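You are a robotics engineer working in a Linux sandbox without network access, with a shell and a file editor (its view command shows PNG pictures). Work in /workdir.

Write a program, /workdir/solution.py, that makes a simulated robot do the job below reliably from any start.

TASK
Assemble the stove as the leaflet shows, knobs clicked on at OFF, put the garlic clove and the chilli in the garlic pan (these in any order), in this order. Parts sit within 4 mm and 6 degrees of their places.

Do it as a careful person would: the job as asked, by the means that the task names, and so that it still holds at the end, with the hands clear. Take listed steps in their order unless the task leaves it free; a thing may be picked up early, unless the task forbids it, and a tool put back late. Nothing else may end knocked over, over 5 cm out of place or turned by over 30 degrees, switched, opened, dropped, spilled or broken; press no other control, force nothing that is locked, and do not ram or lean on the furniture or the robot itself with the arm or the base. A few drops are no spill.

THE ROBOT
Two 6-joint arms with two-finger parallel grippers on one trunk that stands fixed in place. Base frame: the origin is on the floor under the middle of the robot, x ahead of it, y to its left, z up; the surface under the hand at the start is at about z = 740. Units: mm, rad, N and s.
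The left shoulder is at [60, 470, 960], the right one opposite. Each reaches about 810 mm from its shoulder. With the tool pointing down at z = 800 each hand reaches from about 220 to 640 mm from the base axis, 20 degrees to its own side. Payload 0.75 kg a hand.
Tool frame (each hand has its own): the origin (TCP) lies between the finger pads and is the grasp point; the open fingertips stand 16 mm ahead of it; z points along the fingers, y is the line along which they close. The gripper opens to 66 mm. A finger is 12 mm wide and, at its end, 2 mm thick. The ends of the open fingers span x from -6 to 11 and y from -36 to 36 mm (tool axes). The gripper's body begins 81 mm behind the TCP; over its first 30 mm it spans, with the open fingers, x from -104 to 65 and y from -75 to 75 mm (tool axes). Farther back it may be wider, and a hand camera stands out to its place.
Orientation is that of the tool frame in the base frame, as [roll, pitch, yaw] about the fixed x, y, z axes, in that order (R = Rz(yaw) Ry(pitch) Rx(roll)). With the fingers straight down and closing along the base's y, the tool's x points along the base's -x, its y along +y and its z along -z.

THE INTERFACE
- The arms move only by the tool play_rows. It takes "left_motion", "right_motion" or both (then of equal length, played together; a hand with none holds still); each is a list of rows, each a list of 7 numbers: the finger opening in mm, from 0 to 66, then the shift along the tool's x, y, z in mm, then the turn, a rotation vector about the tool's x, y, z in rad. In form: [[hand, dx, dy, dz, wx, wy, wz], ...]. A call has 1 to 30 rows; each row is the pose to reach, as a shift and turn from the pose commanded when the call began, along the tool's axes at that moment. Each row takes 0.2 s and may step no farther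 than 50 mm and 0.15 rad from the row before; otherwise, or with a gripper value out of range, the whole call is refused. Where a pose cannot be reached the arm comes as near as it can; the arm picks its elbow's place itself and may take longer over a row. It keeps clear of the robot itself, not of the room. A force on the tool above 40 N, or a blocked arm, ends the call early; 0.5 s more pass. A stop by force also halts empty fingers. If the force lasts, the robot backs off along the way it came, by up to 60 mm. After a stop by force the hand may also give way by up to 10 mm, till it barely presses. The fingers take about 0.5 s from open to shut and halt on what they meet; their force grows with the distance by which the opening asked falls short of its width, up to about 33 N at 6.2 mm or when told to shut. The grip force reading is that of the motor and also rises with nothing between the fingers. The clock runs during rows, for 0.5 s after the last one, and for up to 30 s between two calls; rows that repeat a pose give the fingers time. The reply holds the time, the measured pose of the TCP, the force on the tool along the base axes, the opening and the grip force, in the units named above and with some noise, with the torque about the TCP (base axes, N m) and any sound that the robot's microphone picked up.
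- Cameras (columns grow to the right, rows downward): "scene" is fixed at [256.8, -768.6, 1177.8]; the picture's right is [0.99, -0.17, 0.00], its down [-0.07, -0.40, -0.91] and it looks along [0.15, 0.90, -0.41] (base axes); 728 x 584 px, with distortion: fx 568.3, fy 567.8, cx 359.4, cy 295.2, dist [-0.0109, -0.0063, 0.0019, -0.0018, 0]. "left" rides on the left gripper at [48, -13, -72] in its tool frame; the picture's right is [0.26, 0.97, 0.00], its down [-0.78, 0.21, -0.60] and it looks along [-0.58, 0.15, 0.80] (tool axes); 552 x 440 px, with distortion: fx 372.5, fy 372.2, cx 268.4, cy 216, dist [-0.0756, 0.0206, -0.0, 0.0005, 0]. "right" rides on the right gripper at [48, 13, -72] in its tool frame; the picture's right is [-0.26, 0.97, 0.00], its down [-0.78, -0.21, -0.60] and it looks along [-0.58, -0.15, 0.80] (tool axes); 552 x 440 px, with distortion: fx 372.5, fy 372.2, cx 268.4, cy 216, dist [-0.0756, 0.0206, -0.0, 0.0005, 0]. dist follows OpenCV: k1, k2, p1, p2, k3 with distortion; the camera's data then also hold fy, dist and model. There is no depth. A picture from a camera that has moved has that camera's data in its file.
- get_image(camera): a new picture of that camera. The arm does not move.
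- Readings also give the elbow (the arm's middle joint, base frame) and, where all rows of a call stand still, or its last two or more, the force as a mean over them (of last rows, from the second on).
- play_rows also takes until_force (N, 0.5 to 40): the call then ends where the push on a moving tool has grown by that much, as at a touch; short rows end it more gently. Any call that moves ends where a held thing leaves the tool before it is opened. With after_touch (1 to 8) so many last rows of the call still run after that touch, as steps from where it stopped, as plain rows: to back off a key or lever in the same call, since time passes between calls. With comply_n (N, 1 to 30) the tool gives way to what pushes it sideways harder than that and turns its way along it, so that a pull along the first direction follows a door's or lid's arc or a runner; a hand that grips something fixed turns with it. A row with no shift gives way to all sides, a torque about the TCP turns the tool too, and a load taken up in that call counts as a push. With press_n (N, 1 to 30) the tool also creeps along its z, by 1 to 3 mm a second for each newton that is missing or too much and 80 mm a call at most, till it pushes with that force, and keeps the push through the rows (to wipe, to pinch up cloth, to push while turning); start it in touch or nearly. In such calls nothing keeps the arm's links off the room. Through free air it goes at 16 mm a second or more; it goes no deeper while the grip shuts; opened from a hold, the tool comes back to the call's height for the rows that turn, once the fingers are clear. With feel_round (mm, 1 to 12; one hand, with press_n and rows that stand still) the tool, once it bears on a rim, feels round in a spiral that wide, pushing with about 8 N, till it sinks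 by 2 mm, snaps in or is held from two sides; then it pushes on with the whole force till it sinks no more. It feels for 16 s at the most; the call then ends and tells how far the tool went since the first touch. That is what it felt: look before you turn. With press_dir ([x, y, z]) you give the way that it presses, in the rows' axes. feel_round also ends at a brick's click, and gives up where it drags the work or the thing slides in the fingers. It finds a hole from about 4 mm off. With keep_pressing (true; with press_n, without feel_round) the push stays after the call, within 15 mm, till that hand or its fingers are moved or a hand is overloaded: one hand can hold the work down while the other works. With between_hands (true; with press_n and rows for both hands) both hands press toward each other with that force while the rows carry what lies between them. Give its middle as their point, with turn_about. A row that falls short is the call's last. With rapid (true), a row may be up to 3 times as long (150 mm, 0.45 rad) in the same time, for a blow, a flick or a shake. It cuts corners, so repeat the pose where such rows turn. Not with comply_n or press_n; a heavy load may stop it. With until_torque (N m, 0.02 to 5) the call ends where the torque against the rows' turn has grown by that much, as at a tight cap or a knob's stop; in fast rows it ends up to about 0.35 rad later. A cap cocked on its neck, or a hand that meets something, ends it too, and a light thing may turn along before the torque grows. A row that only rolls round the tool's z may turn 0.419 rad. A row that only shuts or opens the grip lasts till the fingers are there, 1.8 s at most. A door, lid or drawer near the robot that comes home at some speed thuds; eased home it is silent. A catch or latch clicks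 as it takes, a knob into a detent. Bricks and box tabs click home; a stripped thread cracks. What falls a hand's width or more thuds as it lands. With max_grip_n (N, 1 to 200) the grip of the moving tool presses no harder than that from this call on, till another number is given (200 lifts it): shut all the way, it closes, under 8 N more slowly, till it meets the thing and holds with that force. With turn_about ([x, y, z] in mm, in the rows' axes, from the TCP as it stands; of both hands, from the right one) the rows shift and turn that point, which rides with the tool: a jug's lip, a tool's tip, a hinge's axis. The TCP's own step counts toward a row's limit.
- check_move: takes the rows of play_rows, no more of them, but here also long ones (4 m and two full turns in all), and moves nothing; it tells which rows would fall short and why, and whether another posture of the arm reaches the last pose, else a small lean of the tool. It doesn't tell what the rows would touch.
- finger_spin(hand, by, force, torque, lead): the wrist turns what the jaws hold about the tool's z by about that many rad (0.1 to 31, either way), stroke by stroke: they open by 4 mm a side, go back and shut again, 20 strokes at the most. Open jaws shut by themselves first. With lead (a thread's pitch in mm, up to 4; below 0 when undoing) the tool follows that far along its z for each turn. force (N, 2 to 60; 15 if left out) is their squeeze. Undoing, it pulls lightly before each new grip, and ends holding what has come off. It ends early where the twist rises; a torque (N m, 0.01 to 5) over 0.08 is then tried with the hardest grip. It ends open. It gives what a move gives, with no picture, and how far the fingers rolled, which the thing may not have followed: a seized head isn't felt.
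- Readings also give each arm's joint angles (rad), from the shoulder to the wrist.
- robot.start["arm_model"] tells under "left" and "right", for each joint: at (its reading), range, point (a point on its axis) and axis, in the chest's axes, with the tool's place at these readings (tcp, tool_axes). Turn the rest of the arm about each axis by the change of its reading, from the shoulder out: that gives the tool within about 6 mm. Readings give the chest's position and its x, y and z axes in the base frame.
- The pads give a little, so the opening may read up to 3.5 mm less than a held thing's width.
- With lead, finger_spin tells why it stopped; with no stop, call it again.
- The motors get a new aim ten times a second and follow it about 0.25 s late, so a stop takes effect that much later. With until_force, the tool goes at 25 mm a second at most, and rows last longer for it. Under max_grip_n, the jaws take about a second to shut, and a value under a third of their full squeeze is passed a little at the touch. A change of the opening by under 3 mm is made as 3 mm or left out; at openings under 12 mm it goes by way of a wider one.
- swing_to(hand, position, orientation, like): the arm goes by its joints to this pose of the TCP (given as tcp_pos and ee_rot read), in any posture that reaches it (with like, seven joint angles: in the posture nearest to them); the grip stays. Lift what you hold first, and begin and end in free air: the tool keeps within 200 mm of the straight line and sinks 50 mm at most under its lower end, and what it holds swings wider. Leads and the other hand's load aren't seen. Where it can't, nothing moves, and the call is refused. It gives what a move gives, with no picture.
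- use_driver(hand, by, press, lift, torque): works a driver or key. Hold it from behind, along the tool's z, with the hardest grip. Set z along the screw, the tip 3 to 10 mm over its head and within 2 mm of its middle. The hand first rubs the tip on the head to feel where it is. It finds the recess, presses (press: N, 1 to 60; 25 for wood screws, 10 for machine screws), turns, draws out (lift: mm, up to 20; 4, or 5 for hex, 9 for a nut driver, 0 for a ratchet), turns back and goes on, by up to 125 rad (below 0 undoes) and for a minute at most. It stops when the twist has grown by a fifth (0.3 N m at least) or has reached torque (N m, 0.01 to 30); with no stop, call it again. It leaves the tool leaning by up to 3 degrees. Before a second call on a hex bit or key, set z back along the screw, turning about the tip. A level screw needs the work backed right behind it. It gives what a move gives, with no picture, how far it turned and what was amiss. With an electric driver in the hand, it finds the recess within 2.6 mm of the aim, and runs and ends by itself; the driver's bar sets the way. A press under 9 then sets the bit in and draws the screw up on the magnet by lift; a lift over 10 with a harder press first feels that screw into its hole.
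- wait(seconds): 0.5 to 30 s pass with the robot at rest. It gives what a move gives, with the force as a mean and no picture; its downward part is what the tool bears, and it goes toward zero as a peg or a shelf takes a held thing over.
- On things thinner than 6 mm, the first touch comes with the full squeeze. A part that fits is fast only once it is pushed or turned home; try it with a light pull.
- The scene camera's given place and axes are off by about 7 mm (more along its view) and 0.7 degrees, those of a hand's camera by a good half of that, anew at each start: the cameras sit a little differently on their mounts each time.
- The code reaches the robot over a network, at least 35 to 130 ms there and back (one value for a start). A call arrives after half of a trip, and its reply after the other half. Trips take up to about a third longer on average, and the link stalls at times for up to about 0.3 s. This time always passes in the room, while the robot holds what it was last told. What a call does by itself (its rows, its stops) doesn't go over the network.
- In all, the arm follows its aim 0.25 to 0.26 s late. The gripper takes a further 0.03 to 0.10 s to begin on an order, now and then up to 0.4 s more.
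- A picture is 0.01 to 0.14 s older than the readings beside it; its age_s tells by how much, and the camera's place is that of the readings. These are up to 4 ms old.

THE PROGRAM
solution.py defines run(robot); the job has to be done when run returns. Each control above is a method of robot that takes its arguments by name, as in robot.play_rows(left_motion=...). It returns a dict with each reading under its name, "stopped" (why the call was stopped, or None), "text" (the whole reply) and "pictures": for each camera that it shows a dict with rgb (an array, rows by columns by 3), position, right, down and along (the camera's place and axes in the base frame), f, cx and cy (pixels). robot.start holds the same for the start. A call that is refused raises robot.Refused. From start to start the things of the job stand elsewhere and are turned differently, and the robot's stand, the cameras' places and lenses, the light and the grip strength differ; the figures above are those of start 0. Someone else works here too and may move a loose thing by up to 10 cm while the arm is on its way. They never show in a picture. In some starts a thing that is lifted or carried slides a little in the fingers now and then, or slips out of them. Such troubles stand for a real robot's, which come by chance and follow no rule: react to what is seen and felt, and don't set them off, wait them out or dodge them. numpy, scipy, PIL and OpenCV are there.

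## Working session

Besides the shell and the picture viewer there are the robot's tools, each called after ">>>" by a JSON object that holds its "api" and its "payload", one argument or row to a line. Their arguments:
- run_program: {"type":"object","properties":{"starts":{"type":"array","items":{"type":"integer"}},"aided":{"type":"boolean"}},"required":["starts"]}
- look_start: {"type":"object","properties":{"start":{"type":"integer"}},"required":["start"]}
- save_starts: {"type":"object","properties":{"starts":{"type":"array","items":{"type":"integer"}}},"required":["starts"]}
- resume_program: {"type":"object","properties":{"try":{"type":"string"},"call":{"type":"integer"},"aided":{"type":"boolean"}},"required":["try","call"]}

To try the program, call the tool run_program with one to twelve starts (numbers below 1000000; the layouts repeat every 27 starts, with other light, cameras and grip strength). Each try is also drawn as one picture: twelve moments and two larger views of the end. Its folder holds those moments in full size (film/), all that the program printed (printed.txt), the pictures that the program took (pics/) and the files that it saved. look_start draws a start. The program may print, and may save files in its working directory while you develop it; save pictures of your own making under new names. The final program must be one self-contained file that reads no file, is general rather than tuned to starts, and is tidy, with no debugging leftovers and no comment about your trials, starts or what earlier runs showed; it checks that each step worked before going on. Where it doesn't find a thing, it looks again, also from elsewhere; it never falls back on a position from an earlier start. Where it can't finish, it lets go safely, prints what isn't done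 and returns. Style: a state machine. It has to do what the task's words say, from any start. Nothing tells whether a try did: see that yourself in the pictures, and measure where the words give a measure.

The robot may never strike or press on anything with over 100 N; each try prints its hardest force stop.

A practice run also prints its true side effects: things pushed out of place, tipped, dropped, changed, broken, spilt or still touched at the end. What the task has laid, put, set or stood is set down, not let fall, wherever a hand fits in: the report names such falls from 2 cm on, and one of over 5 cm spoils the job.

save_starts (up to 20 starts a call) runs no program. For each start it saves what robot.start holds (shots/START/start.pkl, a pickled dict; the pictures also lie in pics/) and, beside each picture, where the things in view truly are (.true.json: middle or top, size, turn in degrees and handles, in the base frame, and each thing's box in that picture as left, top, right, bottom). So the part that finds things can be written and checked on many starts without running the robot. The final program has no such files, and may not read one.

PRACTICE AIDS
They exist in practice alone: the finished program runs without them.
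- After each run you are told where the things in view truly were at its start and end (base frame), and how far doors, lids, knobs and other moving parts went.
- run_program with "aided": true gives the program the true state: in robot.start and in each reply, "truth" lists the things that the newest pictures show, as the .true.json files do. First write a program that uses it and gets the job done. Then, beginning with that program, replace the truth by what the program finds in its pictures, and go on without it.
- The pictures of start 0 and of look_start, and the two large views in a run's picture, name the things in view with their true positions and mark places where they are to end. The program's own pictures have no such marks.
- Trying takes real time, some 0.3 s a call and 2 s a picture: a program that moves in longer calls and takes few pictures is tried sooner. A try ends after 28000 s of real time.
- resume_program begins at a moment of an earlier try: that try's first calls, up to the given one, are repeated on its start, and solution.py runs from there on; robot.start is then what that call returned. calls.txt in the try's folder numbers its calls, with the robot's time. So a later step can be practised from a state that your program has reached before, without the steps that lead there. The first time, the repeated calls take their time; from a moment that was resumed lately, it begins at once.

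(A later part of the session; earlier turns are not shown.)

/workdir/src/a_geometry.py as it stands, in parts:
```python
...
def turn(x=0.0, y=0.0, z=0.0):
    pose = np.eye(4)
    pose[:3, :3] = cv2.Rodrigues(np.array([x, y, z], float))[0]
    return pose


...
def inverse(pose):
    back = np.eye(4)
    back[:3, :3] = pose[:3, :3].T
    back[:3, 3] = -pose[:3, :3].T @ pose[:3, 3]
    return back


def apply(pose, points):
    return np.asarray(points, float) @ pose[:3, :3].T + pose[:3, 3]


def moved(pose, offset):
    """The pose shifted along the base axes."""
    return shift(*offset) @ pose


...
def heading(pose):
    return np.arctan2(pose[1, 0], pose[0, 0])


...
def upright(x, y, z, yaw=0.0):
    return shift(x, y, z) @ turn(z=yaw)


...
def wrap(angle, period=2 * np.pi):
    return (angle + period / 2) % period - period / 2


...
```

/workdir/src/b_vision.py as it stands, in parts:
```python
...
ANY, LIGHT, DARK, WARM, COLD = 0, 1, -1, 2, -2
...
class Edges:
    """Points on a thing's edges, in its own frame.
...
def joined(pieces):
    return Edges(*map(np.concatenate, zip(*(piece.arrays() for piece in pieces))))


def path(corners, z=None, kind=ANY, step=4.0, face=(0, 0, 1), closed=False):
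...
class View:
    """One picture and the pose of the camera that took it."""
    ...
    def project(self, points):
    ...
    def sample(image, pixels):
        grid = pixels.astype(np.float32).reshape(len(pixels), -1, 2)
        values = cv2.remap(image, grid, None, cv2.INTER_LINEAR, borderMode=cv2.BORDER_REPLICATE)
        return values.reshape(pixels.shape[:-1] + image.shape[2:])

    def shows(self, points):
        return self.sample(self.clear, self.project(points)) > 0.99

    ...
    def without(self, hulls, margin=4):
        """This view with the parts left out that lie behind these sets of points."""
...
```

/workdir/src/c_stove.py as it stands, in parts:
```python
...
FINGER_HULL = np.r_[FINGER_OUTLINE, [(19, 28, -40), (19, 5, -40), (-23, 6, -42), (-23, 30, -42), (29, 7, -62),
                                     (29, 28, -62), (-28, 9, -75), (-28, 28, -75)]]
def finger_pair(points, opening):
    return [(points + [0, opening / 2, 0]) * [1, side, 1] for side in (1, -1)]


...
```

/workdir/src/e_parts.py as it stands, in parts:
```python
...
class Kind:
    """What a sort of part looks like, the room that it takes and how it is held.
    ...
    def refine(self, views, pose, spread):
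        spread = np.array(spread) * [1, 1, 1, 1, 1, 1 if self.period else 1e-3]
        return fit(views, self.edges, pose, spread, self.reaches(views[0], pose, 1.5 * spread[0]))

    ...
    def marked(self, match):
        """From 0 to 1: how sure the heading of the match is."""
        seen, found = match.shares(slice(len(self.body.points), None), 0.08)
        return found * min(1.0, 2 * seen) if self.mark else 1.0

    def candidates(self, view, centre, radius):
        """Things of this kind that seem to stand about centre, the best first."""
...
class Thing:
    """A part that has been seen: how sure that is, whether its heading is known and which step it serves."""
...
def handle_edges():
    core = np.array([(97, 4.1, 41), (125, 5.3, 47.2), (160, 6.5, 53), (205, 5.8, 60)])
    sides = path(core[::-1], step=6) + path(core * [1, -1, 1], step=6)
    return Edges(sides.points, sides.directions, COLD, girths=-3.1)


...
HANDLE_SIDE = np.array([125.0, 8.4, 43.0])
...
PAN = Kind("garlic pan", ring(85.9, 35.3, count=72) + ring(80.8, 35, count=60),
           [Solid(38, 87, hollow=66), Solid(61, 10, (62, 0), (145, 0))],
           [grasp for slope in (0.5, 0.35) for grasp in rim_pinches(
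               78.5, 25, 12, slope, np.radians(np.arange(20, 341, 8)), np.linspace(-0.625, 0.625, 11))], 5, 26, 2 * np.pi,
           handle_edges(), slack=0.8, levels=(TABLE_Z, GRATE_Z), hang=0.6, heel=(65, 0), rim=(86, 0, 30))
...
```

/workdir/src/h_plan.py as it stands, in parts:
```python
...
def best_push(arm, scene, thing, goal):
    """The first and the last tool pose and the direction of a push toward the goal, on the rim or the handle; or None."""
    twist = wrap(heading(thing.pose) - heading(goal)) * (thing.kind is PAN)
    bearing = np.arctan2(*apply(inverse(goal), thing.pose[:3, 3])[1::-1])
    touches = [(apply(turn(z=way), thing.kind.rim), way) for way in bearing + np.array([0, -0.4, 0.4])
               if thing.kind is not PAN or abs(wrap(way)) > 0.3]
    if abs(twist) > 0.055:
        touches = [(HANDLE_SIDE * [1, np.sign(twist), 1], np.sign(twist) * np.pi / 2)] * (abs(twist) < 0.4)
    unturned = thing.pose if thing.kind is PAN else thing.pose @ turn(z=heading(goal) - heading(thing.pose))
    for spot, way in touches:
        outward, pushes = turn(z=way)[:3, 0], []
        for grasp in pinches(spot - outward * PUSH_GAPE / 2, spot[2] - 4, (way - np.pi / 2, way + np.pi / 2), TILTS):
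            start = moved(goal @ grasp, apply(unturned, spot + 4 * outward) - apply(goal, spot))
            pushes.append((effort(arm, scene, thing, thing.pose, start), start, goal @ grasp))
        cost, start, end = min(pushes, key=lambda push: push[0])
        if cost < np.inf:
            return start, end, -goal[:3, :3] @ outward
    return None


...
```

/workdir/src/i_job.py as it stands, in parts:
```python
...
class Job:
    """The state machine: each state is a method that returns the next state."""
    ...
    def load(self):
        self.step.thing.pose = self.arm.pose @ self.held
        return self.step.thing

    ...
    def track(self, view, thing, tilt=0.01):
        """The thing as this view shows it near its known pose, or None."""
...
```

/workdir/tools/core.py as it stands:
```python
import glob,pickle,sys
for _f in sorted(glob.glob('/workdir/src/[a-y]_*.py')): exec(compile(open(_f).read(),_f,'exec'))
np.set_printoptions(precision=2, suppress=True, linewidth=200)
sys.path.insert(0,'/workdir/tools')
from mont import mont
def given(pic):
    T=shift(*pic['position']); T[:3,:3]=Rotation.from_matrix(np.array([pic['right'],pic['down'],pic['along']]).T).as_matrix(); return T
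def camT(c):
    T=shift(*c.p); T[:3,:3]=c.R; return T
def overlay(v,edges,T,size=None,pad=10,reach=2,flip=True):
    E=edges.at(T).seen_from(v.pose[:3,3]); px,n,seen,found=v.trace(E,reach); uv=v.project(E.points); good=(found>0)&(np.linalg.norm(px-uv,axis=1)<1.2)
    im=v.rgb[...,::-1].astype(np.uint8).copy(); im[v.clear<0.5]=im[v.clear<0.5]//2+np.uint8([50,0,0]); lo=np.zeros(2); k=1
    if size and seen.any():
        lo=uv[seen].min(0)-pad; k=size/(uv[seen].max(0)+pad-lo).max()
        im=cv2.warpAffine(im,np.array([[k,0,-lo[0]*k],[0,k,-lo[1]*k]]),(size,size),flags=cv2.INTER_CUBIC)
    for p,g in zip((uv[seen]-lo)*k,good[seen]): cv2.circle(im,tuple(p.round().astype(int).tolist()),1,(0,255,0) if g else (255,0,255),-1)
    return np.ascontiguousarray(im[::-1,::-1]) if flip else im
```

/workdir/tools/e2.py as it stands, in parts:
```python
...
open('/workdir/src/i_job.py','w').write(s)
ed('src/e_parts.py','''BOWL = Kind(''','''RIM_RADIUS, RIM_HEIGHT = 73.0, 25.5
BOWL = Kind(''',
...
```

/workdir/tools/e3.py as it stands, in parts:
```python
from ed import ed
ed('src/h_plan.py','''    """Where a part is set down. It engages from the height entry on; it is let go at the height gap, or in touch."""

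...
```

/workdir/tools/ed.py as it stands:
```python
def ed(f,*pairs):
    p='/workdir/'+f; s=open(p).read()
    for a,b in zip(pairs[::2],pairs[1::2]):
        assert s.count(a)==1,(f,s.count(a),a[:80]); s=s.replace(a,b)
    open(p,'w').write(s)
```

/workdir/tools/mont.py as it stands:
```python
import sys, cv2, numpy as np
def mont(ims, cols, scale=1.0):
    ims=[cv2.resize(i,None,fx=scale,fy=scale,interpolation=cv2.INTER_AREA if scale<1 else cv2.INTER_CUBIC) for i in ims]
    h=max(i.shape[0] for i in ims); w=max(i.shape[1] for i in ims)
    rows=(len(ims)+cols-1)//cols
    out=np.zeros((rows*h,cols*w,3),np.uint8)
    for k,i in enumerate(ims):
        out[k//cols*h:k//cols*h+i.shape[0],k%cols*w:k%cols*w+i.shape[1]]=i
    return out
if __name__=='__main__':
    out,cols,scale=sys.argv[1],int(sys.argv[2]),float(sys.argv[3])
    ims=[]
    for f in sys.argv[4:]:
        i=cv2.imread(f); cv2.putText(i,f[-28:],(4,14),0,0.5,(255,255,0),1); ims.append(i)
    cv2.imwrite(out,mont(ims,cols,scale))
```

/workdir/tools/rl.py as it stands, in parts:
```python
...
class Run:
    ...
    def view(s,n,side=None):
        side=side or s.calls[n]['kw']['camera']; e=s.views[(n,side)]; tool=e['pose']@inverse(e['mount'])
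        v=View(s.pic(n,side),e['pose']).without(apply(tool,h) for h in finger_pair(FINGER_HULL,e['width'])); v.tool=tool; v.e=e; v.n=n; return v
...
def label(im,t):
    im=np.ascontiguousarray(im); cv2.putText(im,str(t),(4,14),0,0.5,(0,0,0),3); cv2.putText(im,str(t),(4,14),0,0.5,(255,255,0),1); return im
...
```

View /workdir/view/m.png

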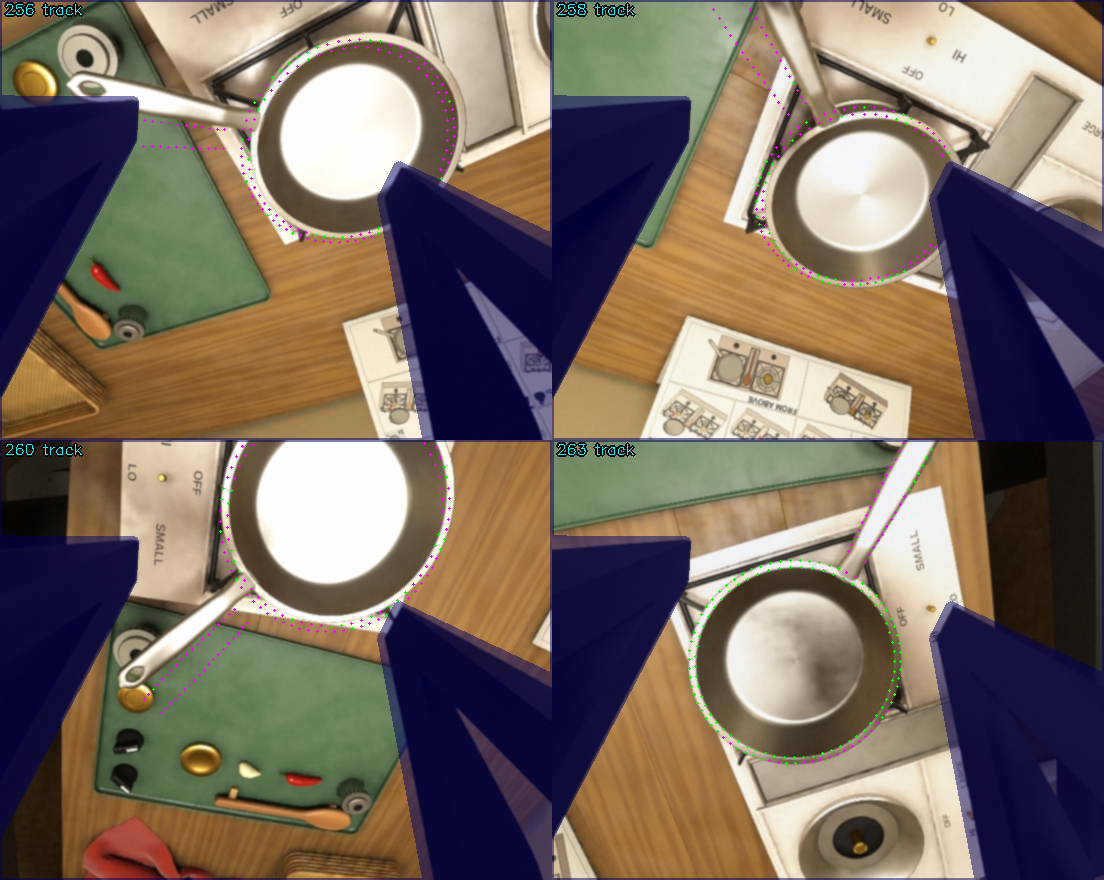

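```bash
cd /workdir/tools; ls; cat lg.py | head -20; ls ../runs | tr '\n' ' '
```

```text
ba.py
base.py
c2.py
calls.py
cam.py
circ.py
core.py
crops.py
e1.py
e2.py
e3.py
ed.py
ev.py
fingers.py
fit.py
idn.py
jm.py
jumps.py
kin.py
lagfit.py
lay.py
leaf.py
leaf2.py
lg.py
marks.py
mfit.py
mnt.py
mont.py
parts.py
pics.py
plan1.py
prof.py
proto.py
reg.py
rl.py
slips.py
stove_ba.py
t1.py
t10.py
t11.py
t12.py
t13.py
t14.py
t15.py
t16.py
t17.py
t18.py
t19.py
t2.py
t20.py
t21.py
t22.py
t23.py
t24.py
t3.py
t30.py
t31.py
t32.py
t33.py
t34.py
t35.py
t36.py
t37.py
t4.py
t40.py
t41.py
t42.py
t43.py
t44.py
t45.py
t5.py
t50.py
t51.py
t52.py
t6.py
t60.py
t61.py
t62.py
t63.py
t64.py
t65.py
t66.py
t67.py
t68.py
t69.py
t7.py
t70.py
t71.py
t72.py
t8.py
t9.py
tp.py
import pickle,sys,glob,cv2,numpy as np
sys.path.insert(0,'/workdir/tools')
from mont import mont
def rdir(run):
    r=str(run).split('_')
    return glob.glob(f'/workdir/runs/{int(r[0]):03d}_start'+(r[1] if len(r)>1 else '*'))[0]
def load(run):
    d=rdir(run)
    return [e for e in pickle.load(open(d+'/log.pkl','rb')) if e['kind']=='pic']
def bgr(e): return np.ascontiguousarray(e['pic']['rgb'][:,:,::-1])
def show(P,idx,cols=3,scale=1,out='/workdir/view/a.png'):
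    ims=[]
    for k in idx:
        i=bgr(P[k]).copy(); cv2.putText(i,f"{k} {P[k]['tag']}",(4,16),0,0.6,(255,255,0),2); ims.append(i)
    cv2.imwrite(out,mont(ims,cols,scale))
if __name__=='__main__':
    P=load(sys.argv[1]); print(len(P))
    idx=eval('list('+sys.argv[2]+')') if len(sys.argv)>2 else range(len(P))
    show(P,[i for i in idx if i<len(P)],int(sys.argv[3]) if len(sys.argv)>3 else 3,float(sys.argv[4]) if len(sys.argv)>4 else 1, sys.argv[5] if len(sys.argv)>5 else '/workdir/view/a.png')
003_start0 004_start0 005_start0 005_start1 005_start18 005_start23 006_start0 007_start0 007_start1 008_start0 008_start18 008_start23 008_start24 009_start0 010_start0 010_start18 011_start0 011_start18 012_start0 012_start18 013_start0 014_start0 014_start18 015_start18 015_start34 015_start66 016_start0 016_start18 016_start4 017_start0 017_start18 017_start23 017_start4 018_start1 018_start10 018_start11 018_start2 018_start3 018_start5 018_start6 018_start7 018_start8 018_start9 019_start1 019_start3 019_start6 019_start8 020_start13 020_start2 020_start7 021_start28 021_start38 021_start41 021_start43 021_start6 021_start8 022_start13 022_start2 022_start7 023_start11 023_start12 023_start14 023_start16 024_start17 024_start19 024_start23 
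```

```bash
cd /workdir/tools; cat > t73.py <<'E'
from rl import *
import os
def cases():
    f='/workdir/view/pancases.pkl'
    if os.path.exists(f): return pickle.load(open(f,'rb'))
    out=[]
    for d in sorted(glob.glob('/workdir/runs/0*')):
        nm=d.split('/')[-1]; k=int(nm[:3])
        if k<17: continue
        name='%d_%s'%(k,nm.split('start')[1])
        try: r=Run(name)
        except Exception as e: continue
        marks={e['n'] for e in r.log if e['t']=='mark' and e['kind']=='garlic pan' and e['tag']=='track'}
        first=min([e['n'] for e in r.log if e['t']=='mark'] or [0])
        for (n,side),e in sorted(r.views.items()):
            if side!='left' or n<45 or not (n in marks or n<first): continue
            T=[t for t in r.calls[n]['o'].get('truth',[]) if t['name']=='pan']
            if not T: continue
            t=T[0]; p=apply(inverse(r.S),t['top']); 
            if t.get('tilt'): continue
            pose=upright(p[0],p[1],p[2]-4,np.radians(t['yaw'])-heading(r.S))
            v=r.view(n)
            if v.shows(apply(pose,PAN.body.points)).mean()<0.3: continue
            out.append((name,n,n in marks,pose,r.pic(n,side),e))
    pickle.dump(out,open(f,'wb')); return out
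def mkview(pic,e):
    tool=e['pose']@inverse(e['mount']); return View(pic,e['pose']).without(apply(tool,h) for h in finger_pair(FINGER_HULL,e['width']))
if __name__=='__main__':
    C=cases(); print(len(C),sum(c[2] for c in C))
    def variant(kind):
        m=handle_edges(); m=Edges(m.points,m.directions,kind,girths=-3.1)
        return Kind("garlic pan",PAN.body,PAN.solids,[],5,26,2*np.pi,m,slack=0.8)
    V=[variant(COLD),variant(ANY)]
    for name,n,tr_,pose,pic,e in C:
        v=mkview(pic,e); hs=v.shows(apply(pose,PAN.mark.points)).mean(); line='%s #%d %s z%.0f body %.1f handle %.1f'%(name,n,'T' if tr_ else 'S',pose[2,3],v.shows(apply(pose,PAN.body.points)).mean(),hs)
        for K in V:
            th=K.candidates(v,pose[:3,3]+[5,-4,0],40)
            if not th: line+=' | none'; continue
            t=th[0]; m=K.refine([v],t.pose,(1,1,1,0.01,0.01,0.01))
            line+=' | %.2f mk %.2f d %.1f yaw %4.0f'%(t.merit,K.marked(m),np.linalg.norm((t.pose-pose)[:2,3]),np.degrees(wrap(heading(t.pose)-heading(pose))))
        print(line,flush=True)
E
OMP_NUM_THREADS=1 timeout 550 python t73.py > /tmp/t73.txt; head -1 /tmp/t73.txt; awk '$8>=0.3' /tmp/t73.txt | head -130
```

```text
169 101
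17_0 #77 S z740 body 0.4 handle 1.0 | 0.71 mk 0.97 d 2.6 yaw   -0 | 0.69 mk 0.45 d 2.7 yaw    0
17_18 #76 S z740 body 0.4 handle 1.0 | 0.74 mk 0.97 d 0.8 yaw   -1 | 0.46 mk 0.54 d 5.6 yaw   66
17_23 #66 S z740 body 0.9 handle 0.8 | 0.93 mk 0.93 d 2.9 yaw   -0 | 0.94 mk 0.45 d 2.9 yaw   -1
17_23 #74 S z740 body 0.9 handle 0.4 | 0.88 mk 0.89 d 3.5 yaw    0 | 0.88 mk 0.95 d 3.5 yaw   -1
17_4 #82 S z740 body 0.9 handle 0.8 | 0.90 mk 0.88 d 2.4 yaw   -1 | 0.88 mk 0.43 d 2.4 yaw   -1
18_1 #75 S z740 body 0.8 handle 1.0 | 0.51 mk 0.70 d 4.7 yaw    1 | 0.54 mk 0.46 d 4.6 yaw    1
18_10 #82 S z740 body 0.7 handle 0.3 | 0.86 mk 0.42 d 2.7 yaw   -0 | 0.86 mk 0.16 d 2.7 yaw -171
18_11 #77 S z740 body 0.3 handle 1.0 | 0.62 mk 0.97 d 3.4 yaw   -2 | 0.63 mk 0.49 d 3.3 yaw   -1
18_11 #83 S z740 body 0.9 handle 0.8 | 0.88 mk 0.81 d 5.2 yaw   -1 | 0.88 mk 0.51 d 5.2 yaw   -1
18_2 #75 S z740 body 0.9 handle 0.4 | 0.88 mk 0.89 d 1.8 yaw    0 | 0.88 mk 0.30 d 1.8 yaw    0
18_3 #77 S z740 body 0.4 handle 1.0 | 0.50 mk 0.71 d 3.2 yaw   -2 | 0.73 mk 0.37 d 2.1 yaw   -1
18_3 #83 S z740 body 0.9 handle 0.9 | 0.90 mk 0.89 d 2.7 yaw   -1 | 0.90 mk 0.42 d 2.7 yaw   -1
18_5 #82 S z740 body 0.8 handle 0.4 | 0.88 mk 0.62 d 1.3 yaw   -0 | 0.88 mk 0.39 d 1.3 yaw   -1
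18_6 #83 S z740 body 0.9 handle 0.7 | 0.86 mk 0.81 d 0.5 yaw   -1 | 0.86 mk 0.43 d 0.6 yaw  125
18_7 #81 S z740 body 1.0 handle 0.6 | 0.88 mk 0.88 d 2.0 yaw   -1 | 0.88 mk 0.45 d 1.9 yaw   -1
18_7 #522 T z844 body 0.9 handle 0.5 | 0.97 mk 0.56 d 1.9 yaw    0 | 0.95 mk 0.45 d 1.9 yaw    0
18_8 #77 S z740 body 0.4 handle 1.0 | 0.64 mk 1.00 d 1.8 yaw   -1 | 0.68 mk 0.50 d 2.0 yaw   -1
18_8 #83 S z740 body 0.9 handle 0.5 | 0.91 mk 0.92 d 1.4 yaw   -1 | 0.91 mk 0.42 d 1.4 yaw   -8
18_9 #82 S z740 body 0.9 handle 0.6 | 0.86 mk 0.86 d 2.2 yaw   -0 | 0.87 mk 0.49 d 2.1 yaw   -1
21_28 #75 S z740 body 0.8 handle 1.0 | 0.45 mk 0.82 d 4.2 yaw    0 | 0.45 mk 0.61 d 5.2 yaw    1
21_28 #83 S z740 body 0.8 handle 0.9 | 0.91 mk 0.94 d 2.9 yaw   -1 | 0.92 mk 0.54 d 2.8 yaw   -8
21_38 #77 S z740 body 0.5 handle 1.0 | 0.70 mk 0.91 d 3.5 yaw   -1 | 0.68 mk 0.44 d 3.6 yaw   -1
21_38 #83 S z740 body 0.9 handle 0.8 | 0.86 mk 0.89 d 3.7 yaw   -1 | 0.86 mk 0.39 d 3.7 yaw   -1
21_41 #76 S z740 body 0.3 handle 0.9 | 0.61 mk 0.92 d 3.0 yaw   -1 | 0.62 mk 0.62 d 2.9 yaw   -2
21_41 #82 S z740 body 0.9 handle 1.0 | 0.86 mk 0.91 d 2.6 yaw   -1 | 0.88 mk 0.55 d 2.6 yaw   -1
21_43 #77 S z740 body 0.4 handle 1.0 | 0.38 mk 0.91 d 6.5 yaw   -0 | 0.65 mk 0.45 d 1.1 yaw    0
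21_43 #83 S z740 body 0.7 handle 0.6 | 0.87 mk 0.85 d 0.5 yaw    0 | 0.88 mk 0.40 d 0.5 yaw    0
21_43 #85 S z740 body 0.3 handle 1.0 | 0.58 mk 0.95 d 1.9 yaw   -1 | 0.58 mk 0.59 d 1.6 yaw   -1
21_6 #83 S z740 body 1.0 handle 0.7 | 0.86 mk 0.94 d 0.6 yaw   -0 | 0.89 mk 0.49 d 0.5 yaw   -8
21_8 #77 S z740 body 0.4 handle 1.0 | 0.66 mk 0.92 d 1.9 yaw   -1 | 0.69 mk 0.48 d 1.6 yaw   62
21_8 #83 S z740 body 0.9 handle 0.6 | 0.89 mk 0.89 d 1.1 yaw   -0 | 0.89 mk 0.32 d 1.1 yaw   -1
22_13 #76 S z740 body 0.5 handle 1.0 | 0.68 mk 0.92 d 2.0 yaw   -0 | 0.71 mk 0.45 d 1.8 yaw    0
22_13 #82 S z740 body 1.0 handle 0.7 | 0.91 mk 1.00 d 1.0 yaw   -0 | 0.91 mk 0.51 d 1.0 yaw   -0
22_2 #75 S z740 body 0.9 handle 0.5 | 0.87 mk 0.89 d 1.6 yaw    0 | 0.89 mk 0.24 d 1.6 yaw   -1
22_7 #81 S z740 body 1.0 handle 0.3 | 0.88 mk 0.78 d 2.1 yaw   -1 | 0.89 mk 0.40 d 2.1 yaw   -9
23_11 #77 S z740 body 0.3 handle 1.0 | 0.60 mk 0.97 d 3.5 yaw   -2 | 0.63 mk 0.62 d 3.2 yaw   -1
23_11 #83 S z740 body 1.0 handle 0.8 | 0.88 mk 0.84 d 3.1 yaw   -1 | 0.88 mk 0.57 d 3.1 yaw   -1
23_12 #75 S z740 body 0.9 handle 0.4 | 0.87 mk 0.68 d 2.2 yaw   -0 | 0.87 mk 0.24 d 2.2 yaw   -0
23_12 #77 S z740 body 0.4 handle 0.9 | 0.70 mk 0.94 d 3.2 yaw   -1 | 0.71 mk 0.56 d 2.9 yaw   -1
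23_12 #952 T z844 body 0.9 handle 0.3 | 0.96 mk 0.22 d 1.2 yaw    8 | 0.96 mk 0.28 d 1.2 yaw    0
23_12 #975 T z844 body 0.9 handle 0.3 | 0.97 mk 0.20 d 1.9 yaw    7 | 0.95 mk 0.23 d 1.8 yaw   -2
23_12 #999 T z844 body 0.9 handle 0.3 | 0.96 mk 0.11 d 0.9 yaw -138 | 0.97 mk 0.23 d 0.9 yaw   -0
23_14 #74 S z740 body 0.9 handle 0.4 | 0.87 mk 0.74 d 2.0 yaw   -1 | 0.87 mk 0.55 d 1.9 yaw  128
23_16 #76 S z740 body 0.4 handle 1.0 | 0.66 mk 0.83 d 0.7 yaw   -0 | 0.68 mk 0.38 d 0.5 yaw    0
23_16 #82 S z740 body 0.8 handle 0.5 | 0.90 mk 0.84 d 0.4 yaw    0 | 0.88 mk 0.49 d 0.4 yaw    0
23_16 #84 S z740 body 0.4 handle 1.0 | 0.63 mk 0.80 d 0.5 yaw   -0 | 0.58 mk 0.67 d 0.8 yaw   -1
24_17 #82 S z740 body 0.9 handle 0.7 | 0.89 mk 0.94 d 2.4 yaw   -0 | 0.91 mk 0.43 d 2.3 yaw  122
24_17 #242 T z844 body 0.8 handle 0.6 | 0.96 mk 0.52 d 1.7 yaw   -1 | 0.96 mk 0.47 d 1.8 yaw   -1
24_17 #244 T z844 body 0.8 handle 0.9 | 0.96 mk 0.37 d 2.1 yaw   -1 | 0.96 mk 0.59 d 2.0 yaw   -1
24_17 #246 T z844 body 0.7 handle 1.0 | 0.91 mk 0.84 d 1.1 yaw   -1 | 0.91 mk 0.61 d 1.1 yaw    0
24_19 #83 S z740 body 0.9 handle 1.0 | 0.83 mk 0.82 d 3.7 yaw   -1 | 0.82 mk 0.42 d 3.6 yaw   -8
24_19 #251 T z844 body 0.9 handle 0.6 | 0.96 mk 0.20 d 1.9 yaw  114 | 0.96 mk 0.37 d 1.9 yaw   -1
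24_19 #253 T z844 body 0.8 handle 0.8 | 0.98 mk 0.29 d 1.9 yaw   -1 | 0.97 mk 0.61 d 2.0 yaw   -1
24_19 #255 T z844 body 0.7 handle 1.0 | 0.91 mk 0.68 d 1.2 yaw   -1 | 0.91 mk 0.80 d 1.2 yaw   -1
24_19 #257 T z844 body 1.0 handle 0.5 | 0.95 mk 0.21 d 1.6 yaw    1 | 0.94 mk 0.43 d 1.6 yaw    0
24_19 #279 T z844 body 0.9 handle 0.5 | 0.94 mk 0.33 d 1.6 yaw   -2 | 0.94 mk 0.50 d 1.6 yaw   -1
24_19 #281 T z844 body 0.8 handle 0.8 | 0.95 mk 0.31 d 1.9 yaw   -1 | 0.95 mk 0.60 d 1.9 yaw   -1
24_19 #283 T z844 body 0.7 handle 1.0 | 0.93 mk 0.72 d 1.2 yaw   -1 | 0.92 mk 0.74 d 1.2 yaw   -1
24_19 #289 T z844 body 0.9 handle 0.6 | 0.89 mk 0.34 d 1.7 yaw   -2 | 0.89 mk 0.49 d 1.7 yaw   -1
24_19 #291 T z844 body 0.8 handle 0.8 | 0.95 mk 0.32 d 1.9 yaw   -1 | 0.97 mk 0.65 d 2.0 yaw   -7
24_19 #293 T z844 body 0.7 handle 1.0 | 0.93 mk 0.61 d 1.4 yaw   -1 | 0.92 mk 0.71 d 1.4 yaw   -1
24_19 #295 T z844 body 1.0 handle 0.5 | 0.92 mk 0.29 d 1.4 yaw    1 | 0.93 mk 0.54 d 1.4 yaw   -1
24_23 #67 S z740 body 0.9 handle 0.8 | 0.93 mk 0.96 d 3.0 yaw   -0 | 0.93 mk 0.45 d 3.0 yaw   -1
24_23 #256 T z844 body 0.9 handle 0.8 | 0.90 mk 0.43 d 1.7 yaw   -1 | 0.92 mk 0.56 d 1.6 yaw   -0
24_23 #258 T z844 body 0.8 handle 0.7 | 0.96 mk 0.11 d 1.9 yaw -165 | 0.94 mk 0.43 d 1.9 yaw   -2
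24_23 #260 T z844 body 0.7 handle 1.0 | 0.90 mk 0.12 d 1.2 yaw   -5 | 0.92 mk 0.57 d 1.2 yaw   -2
24_23 #263 T z844 body 1.0 handle 0.8 | 0.86 mk 0.50 d 1.3 yaw   -0 | 0.93 mk 0.84 d 1.2 yaw   -1
```

```bash
cd /workdir/tools; cat > t74.py <<'E'
from t73 import *
C=cases(); ims=[]
for name,n,tr_,pose,pic,e in C:
    v=mkview(pic,e); hs=v.shows(apply(pose,PAN.mark.points)).mean()
    if hs<0.55: continue
    pose=PAN.refine([v],pose,(2,2,1,.01,.01,.01)).pose
    # rectified strip along the handle
    xs=np.arange(70,230,0.6); ys=np.arange(-30,30,0.6); X,Y=np.meshgrid(xs,ys); Z=np.interp(X,[97,125,160,205],[41,47.2,53,60])
    px=v.project(apply(pose,np.stack([X,Y,Z],-1).reshape(-1,3))).reshape(len(ys),len(xs),2)
    im=v.sample(v.rgb,px)[...,::-1].astype(np.uint8); ims.append(label(im,'%s %d'%(name,n)))
print(len(ims))
while len(ims)%6: ims.append(np.zeros_like(ims[0]))
cv2.imwrite('/workdir/view/m.png',np.vstack([np.hstack(ims[i:i+6]) for i in range(0,len(ims),6)]))
E
OMP_NUM_THREADS=1 python t74.py
```

```text
50
```

View /workdir/view/m.png

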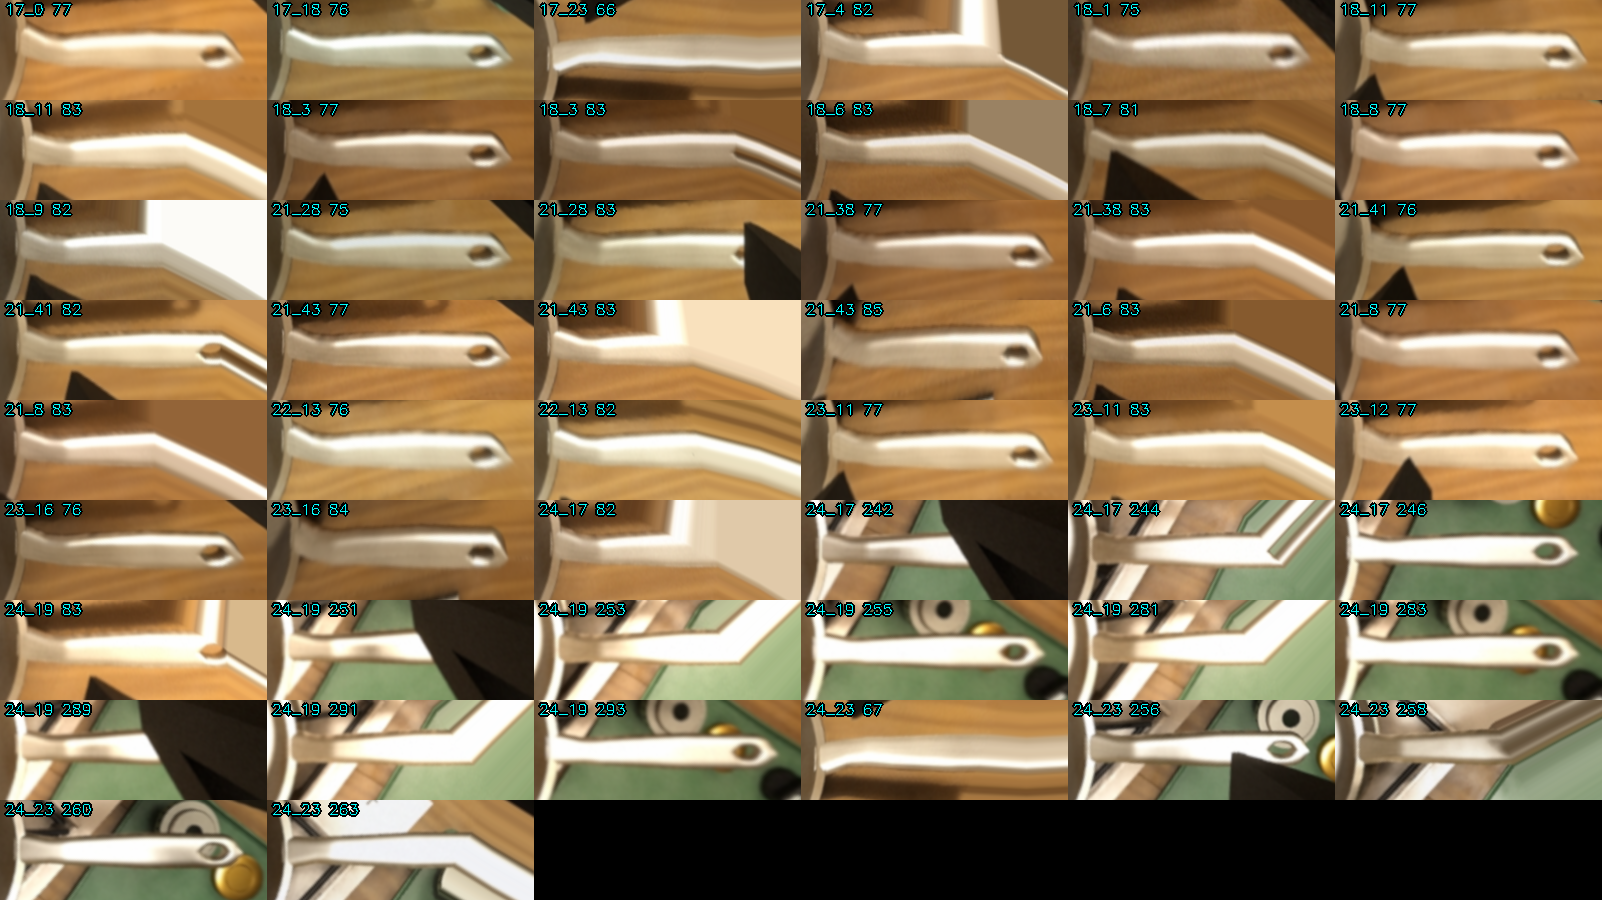

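```bash
cd /workdir/tools; cat > t75.py <<'E'
from t73 import *
C=cases()
def variant(kind,g):
    m=handle_edges(); m=Edges(m.points,m.directions,kind,girths=-g)
    return Kind("garlic pan",PAN.body,PAN.solids,[],5,26,2*np.pi,m,slack=0.8)
V=[variant(COLD,3.1),variant(LIGHT,1.0),variant(LIGHT,1.8),variant(LIGHT,2.6)]
res=[]
for name,n,tr_,pose,pic,e in C:
    v=mkview(pic,e); hs=v.shows(apply(pose,PAN.mark.points)).mean()
    if hs<0.3: continue
    row=[]
    for K in V:
        th=K.candidates(v,pose[:3,3]+[5,-4,0],40)
        t=th[0]; m=K.refine([v],t.pose,(1,1,1,0.01,0.01,0.01))
        row.append((K.marked(m),np.degrees(wrap(heading(t.pose)-heading(pose)))))
    res.append((tr_,hs,row))
    print('%s #%d %s h%.1f'%(name,n,'T' if tr_ else 'S',hs),' | '.join('%.2f %4.0f'%r for r in row),flush=True)
E
OMP_NUM_THREADS=1 timeout 550 python t75.py
```

```text
17_0 #77 S h1.0 0.97   -0 | 0.64   -0 | 0.70   -0 | 0.73   -0
17_18 #76 S h1.0 0.97   -1 | 0.65   -2 | 0.67   -1 | 0.72   -3
17_23 #66 S h0.8 0.93   -0 | 0.65    0 | 0.83   -1 | 0.46    4
17_23 #74 S h0.4 0.89    0 | 0.95   -0 | 1.00   -0 | 1.00   -1
17_4 #82 S h0.8 0.88   -1 | 0.24  105 | 0.61   -1 | 0.57   -1
18_1 #75 S h1.0 0.70    1 | 0.37   -2 | 0.39    1 | 0.42    1
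18_10 #82 S h0.3 0.42   -0 | 0.27    1 | 0.26   92 | 0.29   92
18_11 #77 S h1.0 0.97   -2 | 0.34   -2 | 0.72   -1 | 0.70   -1
18_11 #83 S h0.8 0.81   -1 | 0.61   -2 | 0.58   -2 | 0.56   -1
18_2 #75 S h0.4 0.89    0 | 0.75   -0 | 0.72   -0 | 0.33   -1
18_3 #77 S h1.0 0.71   -2 | 0.53   -1 | 0.76   -1 | 0.63   -1
18_3 #83 S h0.9 0.89   -1 | 0.62   -1 | 0.74   -1 | 0.70   -1
18_5 #82 S h0.4 0.62   -0 | 0.41   -1 | 0.44    0 | 0.41   -0
18_6 #83 S h0.7 0.81   -1 | 0.72   -1 | 0.62   -1 | 0.38   -2
18_7 #81 S h0.6 0.88   -1 | 0.59   -1 | 0.70   -1 | 0.23   46
18_7 #522 T h0.5 0.56    0 | 0.84   -0 | 0.84   -1 | 0.43   -1
18_8 #77 S h1.0 1.00   -1 | 0.65   -1 | 0.78   -1 | 0.80   -1
18_8 #83 S h0.5 0.92   -1 | 0.70   -1 | 0.57   -0 | 0.64   -0
18_9 #82 S h0.6 0.86   -0 | 0.19   74 | 0.67   -0 | 0.73   -0
21_28 #75 S h1.0 0.82    0 | 0.57    0 | 0.57    0 | 0.55    1
21_28 #83 S h0.9 0.94   -1 | 0.60   -0 | 0.77   -0 | 0.72   -0
21_38 #77 S h1.0 0.91   -1 | 0.63   -1 | 0.70   -1 | 0.68   -1
21_38 #83 S h0.8 0.89   -1 | 0.55   -2 | 0.73   -2 | 0.70   -1
21_41 #76 S h0.9 0.92   -1 | 0.55   -1 | 0.76   -1 | 0.69   -1
21_41 #82 S h1.0 0.91   -1 | 0.61   -1 | 0.64   -1 | 0.54   -1
21_43 #77 S h1.0 0.91   -0 | 0.35  103 | 0.12   -5 | 0.20   -5
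21_43 #83 S h0.6 0.85    0 | 0.65   -0 | 0.63   -0 | 0.66    0
21_43 #85 S h1.0 0.95   -1 | 0.78   -0 | 0.78   -1 | 0.77   -1
21_6 #83 S h0.7 0.94   -0 | 0.66   -1 | 0.70   -1 | 0.42   -2
21_8 #77 S h1.0 0.92   -1 | 0.64   -1 | 0.74   -1 | 0.74   -1
21_8 #83 S h0.6 0.89   -0 | 0.72   -1 | 0.71   -1 | 0.59   -0
22_13 #76 S h1.0 0.92   -0 | 0.61   -1 | 0.75   -0 | 0.74   -0
22_13 #82 S h0.7 1.00   -0 | 0.65   -1 | 0.65   -1 | 0.62   -0
22_2 #75 S h0.5 0.89    0 | 0.76   -0 | 0.72   -0 | 0.37   -1
22_7 #81 S h0.3 0.78   -1 | 0.44    0 | 0.52    1 | 0.18   45
23_11 #77 S h1.0 0.97   -2 | 0.24   -5 | 0.74   -1 | 0.72   -1
23_11 #83 S h0.8 0.84   -1 | 0.52   -2 | 0.54   -1 | 0.65   -1
23_12 #75 S h0.4 0.68   -0 | 0.48   -1 | 0.54   -0 | 0.30   -2
23_12 #77 S h0.9 0.94   -1 | 0.53   -1 | 0.61   -1 | 0.72   -1
23_12 #975 T h0.3 0.20    7 | 0.36   -1 | 0.19    0 | 0.16    0
23_12 #999 T h0.3 0.11 -138 | 0.42   -1 | 0.12 -177 | 0.35   -1
23_14 #74 S h0.4 0.74   -1 | 0.46   95 | 0.55   -1 | 0.51   -0
23_16 #76 S h1.0 0.83   -0 | 0.58   -2 | 0.29  102 | 0.09   31
23_16 #82 S h0.5 0.84    0 | 0.44   -4 | 0.69   -0 | 0.75    0
23_16 #84 S h1.0 0.80   -0 | 0.84   -1 | 0.86   -0 | 0.86   -1
24_17 #82 S h0.7 0.94   -0 | 0.54   -0 | 0.54    0 | 0.25   -1
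24_17 #242 T h0.6 0.52   -1 | 0.82   -1 | 0.68   -1 | 0.48   -2
24_17 #244 T h0.9 0.37   -1 | 0.56   -0 | 0.23 -113 | 0.28  128
24_17 #246 T h1.0 0.84   -1 | 0.97   -1 | 0.97   -1 | 0.87   -1
24_19 #83 S h1.0 0.82   -1 | 0.54   -1 | 0.55   -1 | 0.32   -0
24_19 #251 T h0.6 0.20  114 | 0.94   -1 | 0.72   -1 | 0.45   -2
24_19 #253 T h0.8 0.29   -1 | 0.46   -0 | 0.50   -1 | 0.45   -1
24_19 #255 T h1.0 0.68   -1 | 0.97   -1 | 0.97   -1 | 0.95   -1
24_19 #257 T h0.5 0.21    1 | 0.72   -0 | 0.68   -0 | 0.15 -163
24_19 #279 T h0.5 0.33   -2 | 0.91   -1 | 0.42   -1 | 0.47   -0
24_19 #281 T h0.8 0.31   -1 | 0.51   -0 | 0.24    0 | 0.41   -1
24_19 #283 T h1.0 0.72   -1 | 0.97   -1 | 0.97   -1 | 0.92   -1
24_19 #289 T h0.6 0.34   -2 | 0.88   -1 | 0.40   -2 | 0.40   -2
24_19 #291 T h0.8 0.32   -1 | 0.50   -0 | 0.53   -1 | 0.45   -1
24_19 #293 T h1.0 0.61   -1 | 0.97   -1 | 0.95   -1 | 0.87   -1
24_19 #295 T h0.5 0.29    1 | 0.72   -0 | 0.78   -0 | 0.21 -163
24_23 #67 S h0.8 0.96   -0 | 0.67    0 | 0.83    0 | 0.84   -1
24_23 #256 T h0.8 0.43   -1 | 0.66   -1 | 0.56   -1 | 0.29   -0
24_23 #258 T h0.7 0.11 -165 | 0.85   -0 | 0.48    0 | 0.47    0
24_23 #260 T h1.0 0.12   -5 | 0.89   -1 | 0.89   -1 | 0.52   -2
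24_23 #263 T h0.8 0.50   -0 | 0.90   -0 | 0.90   -0 | 0.68   -0
```

```bash
cd /workdir/tools; python - <<'E'
from ed import ed
ed('src/e_parts.py',
'''        """From 0 to 1: how sure the heading of the match is."""
        seen, found = match.shares(slice(len(self.body.points), None), 0.08)
        return found * min(1.0, 2 * seen) if self.mark else 1.0
''','''        """From 0 to 1: how sure the heading of the match is; it is enough that one kind of the mark's edges shows."""
        kinds = self.mark.kinds if self.mark else ()
        shares = (match.shares(len(self.body.points) + np.flatnonzero(kinds == kind), 0.08) for kind in set(kinds))
        return max((found * min(1.0, 2 * seen) for seen, found in shares), default=1.0)
''',
'''    return Edges(sides.points, sides.directions, COLD, girths=-3.1)
''','''    return joined(Edges(sides.points, sides.directions, kind, girths=girth) for kind, girth in ((COLD, -3.1), (LIGHT, -1.0)))
''')
ed('src/h_plan.py',
'''        touches = [(HANDLE_SIDE * [1, np.sign(twist), 1], np.sign(twist) * np.pi / 2)] * (abs(twist) < 0.4)
''','''        touches = [(HANDLE_SIDE * [1, np.sign(twist), 1], np.sign(twist) * np.pi / 2)] if abs(twist) < 0.4 else []
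''')
E
cat > t76.py <<'E'
from t73 import *
C=cases(); rng=np.random.default_rng(0)
class J: pass
for name,n,tr_,pose,pic,e in C:
    v=mkview(pic,e); hs=v.shows(apply(pose,PAN.mark.points)).mean()
    if hs<0.3: continue
    th=PAN.candidates(v,pose[:3,3]+[5,-4,0],40); t=th[0]
    line='%s #%d %s h%.1f cand %.2f %s %.1f'%(name,n,'T' if tr_ else 'S',hs,t.merit,t.headed,np.degrees(wrap(heading(t.pose)-heading(pose))))
    if tr_:
        for k in range(3):
            g=Thing(PAN,moved(pose,np.r_[rng.normal(size=2)*4,0])@turn(z=rng.normal()*0.07))
            s=Job.track(None,v,g); line+=' | '+('%.1f %.1f'%(np.linalg.norm((s.pose-pose)[:2,3]),np.degrees(wrap(heading(s.pose)-heading(pose)))) if s else 'NONE')
    print(line,flush=True)
E
OMP_NUM_THREADS=1 timeout 550 python t76.py | awk '$3=="T" || $7=="False" || $8>2.5 || $8<-2.5'
```

```text
18_10 #82 S h0.3 cand 0.85 False 0.0
18_7 #522 T h0.5 cand 0.97 True -0.2 | 1.9 2.6 | 1.9 0.2 | 1.9 -0.2
23_12 #975 T h0.3 cand 0.95 False -1.7 | 1.8 -0.6 | 1.9 -4.5 | 1.8 -1.4
23_12 #999 T h0.3 cand 0.97 False -0.5 | NONE | NONE | NONE
23_16 #82 S h0.5 cand 0.89 False -3.9
24_17 #242 T h0.6 cand 0.96 False -1.1 | 1.7 -0.4 | 1.8 -1.0 | NONE
24_17 #244 T h0.9 cand 0.97 False -0.3 | NONE | NONE | NONE
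24_17 #246 T h1.0 cand 0.92 True -0.4 | NONE | NONE | 1.0 -0.3
24_19 #251 T h0.6 cand 0.95 False -1.5 | NONE | 1.9 -1.0 | NONE
24_19 #253 T h0.8 cand 0.98 False -0.6 | NONE | NONE | NONE
24_19 #255 T h1.0 cand 0.91 True -0.8 | 1.2 -0.9 | 1.2 -0.8 | 1.1 -0.8
24_19 #257 T h0.5 cand 0.92 True -0.2 | 1.6 -0.2 | 1.7 -0.2 | 1.6 -0.2
24_19 #279 T h0.5 cand 0.94 True -0.9 | 1.6 -0.9 | 1.6 -0.9 | 1.6 -0.9
24_19 #281 T h0.8 cand 0.95 False -0.6 | NONE | NONE | NONE
24_19 #283 T h1.0 cand 0.92 True -0.7 | 1.2 -0.7 | 1.2 -0.6 | 1.2 -0.7
24_19 #289 T h0.6 cand 0.89 True -0.9 | 1.7 -0.9 | 1.7 -0.9 | 1.7 -0.9
24_19 #291 T h0.8 cand 0.95 False -0.6 | NONE | NONE | NONE
24_19 #293 T h1.0 cand 0.92 True -0.8 | 1.4 -0.8 | 1.4 -0.8 | 1.3 -0.6
24_19 #295 T h0.5 cand 0.92 False 0.2 | 1.4 0.0 | NONE | NONE
24_23 #256 T h0.8 cand 0.92 False -0.7 | NONE | NONE | NONE
24_23 #258 T h0.7 cand 0.95 False 0.1 | NONE | NONE | NONE
24_23 #260 T h1.0 cand 0.92 True -0.6 | 1.1 -0.4 | 1.2 -0.6 | 1.2 -0.6
24_23 #263 T h0.8 cand 0.86 True -0.4 | 1.4 -0.2 | 1.4 -0.2 | 1.2 -0.3
```

```bash
cd /workdir/tools; cat > t77.py <<'E'
from t73 import *
C=cases(); ims=[]
for name,n,tr_,pose,pic,e in C:
    v=mkview(pic,e); hs=v.shows(apply(pose,PAN.mark.points)).mean()
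    if hs<0.3 or not tr_: continue
    t=PAN.candidates(v,pose[:3,3],30)[0]
    m=PAN.mark[PAN.mark.kinds==LIGHT]
    if name+str(n) in ('24_17244','24_19253','24_23256','24_23258','24_17242','24_19295'):
        ims.append(label(overlay(v,m,t.pose,size=500,pad=25,flip=False),'%s %d'%(name,n)))
cv2.imwrite('/workdir/view/m.png',np.vstack([np.hstack(ims[:3]),np.hstack(ims[3:])]))
E
OMP_NUM_THREADS=1 python t77.py
```

```text
(no output)
```

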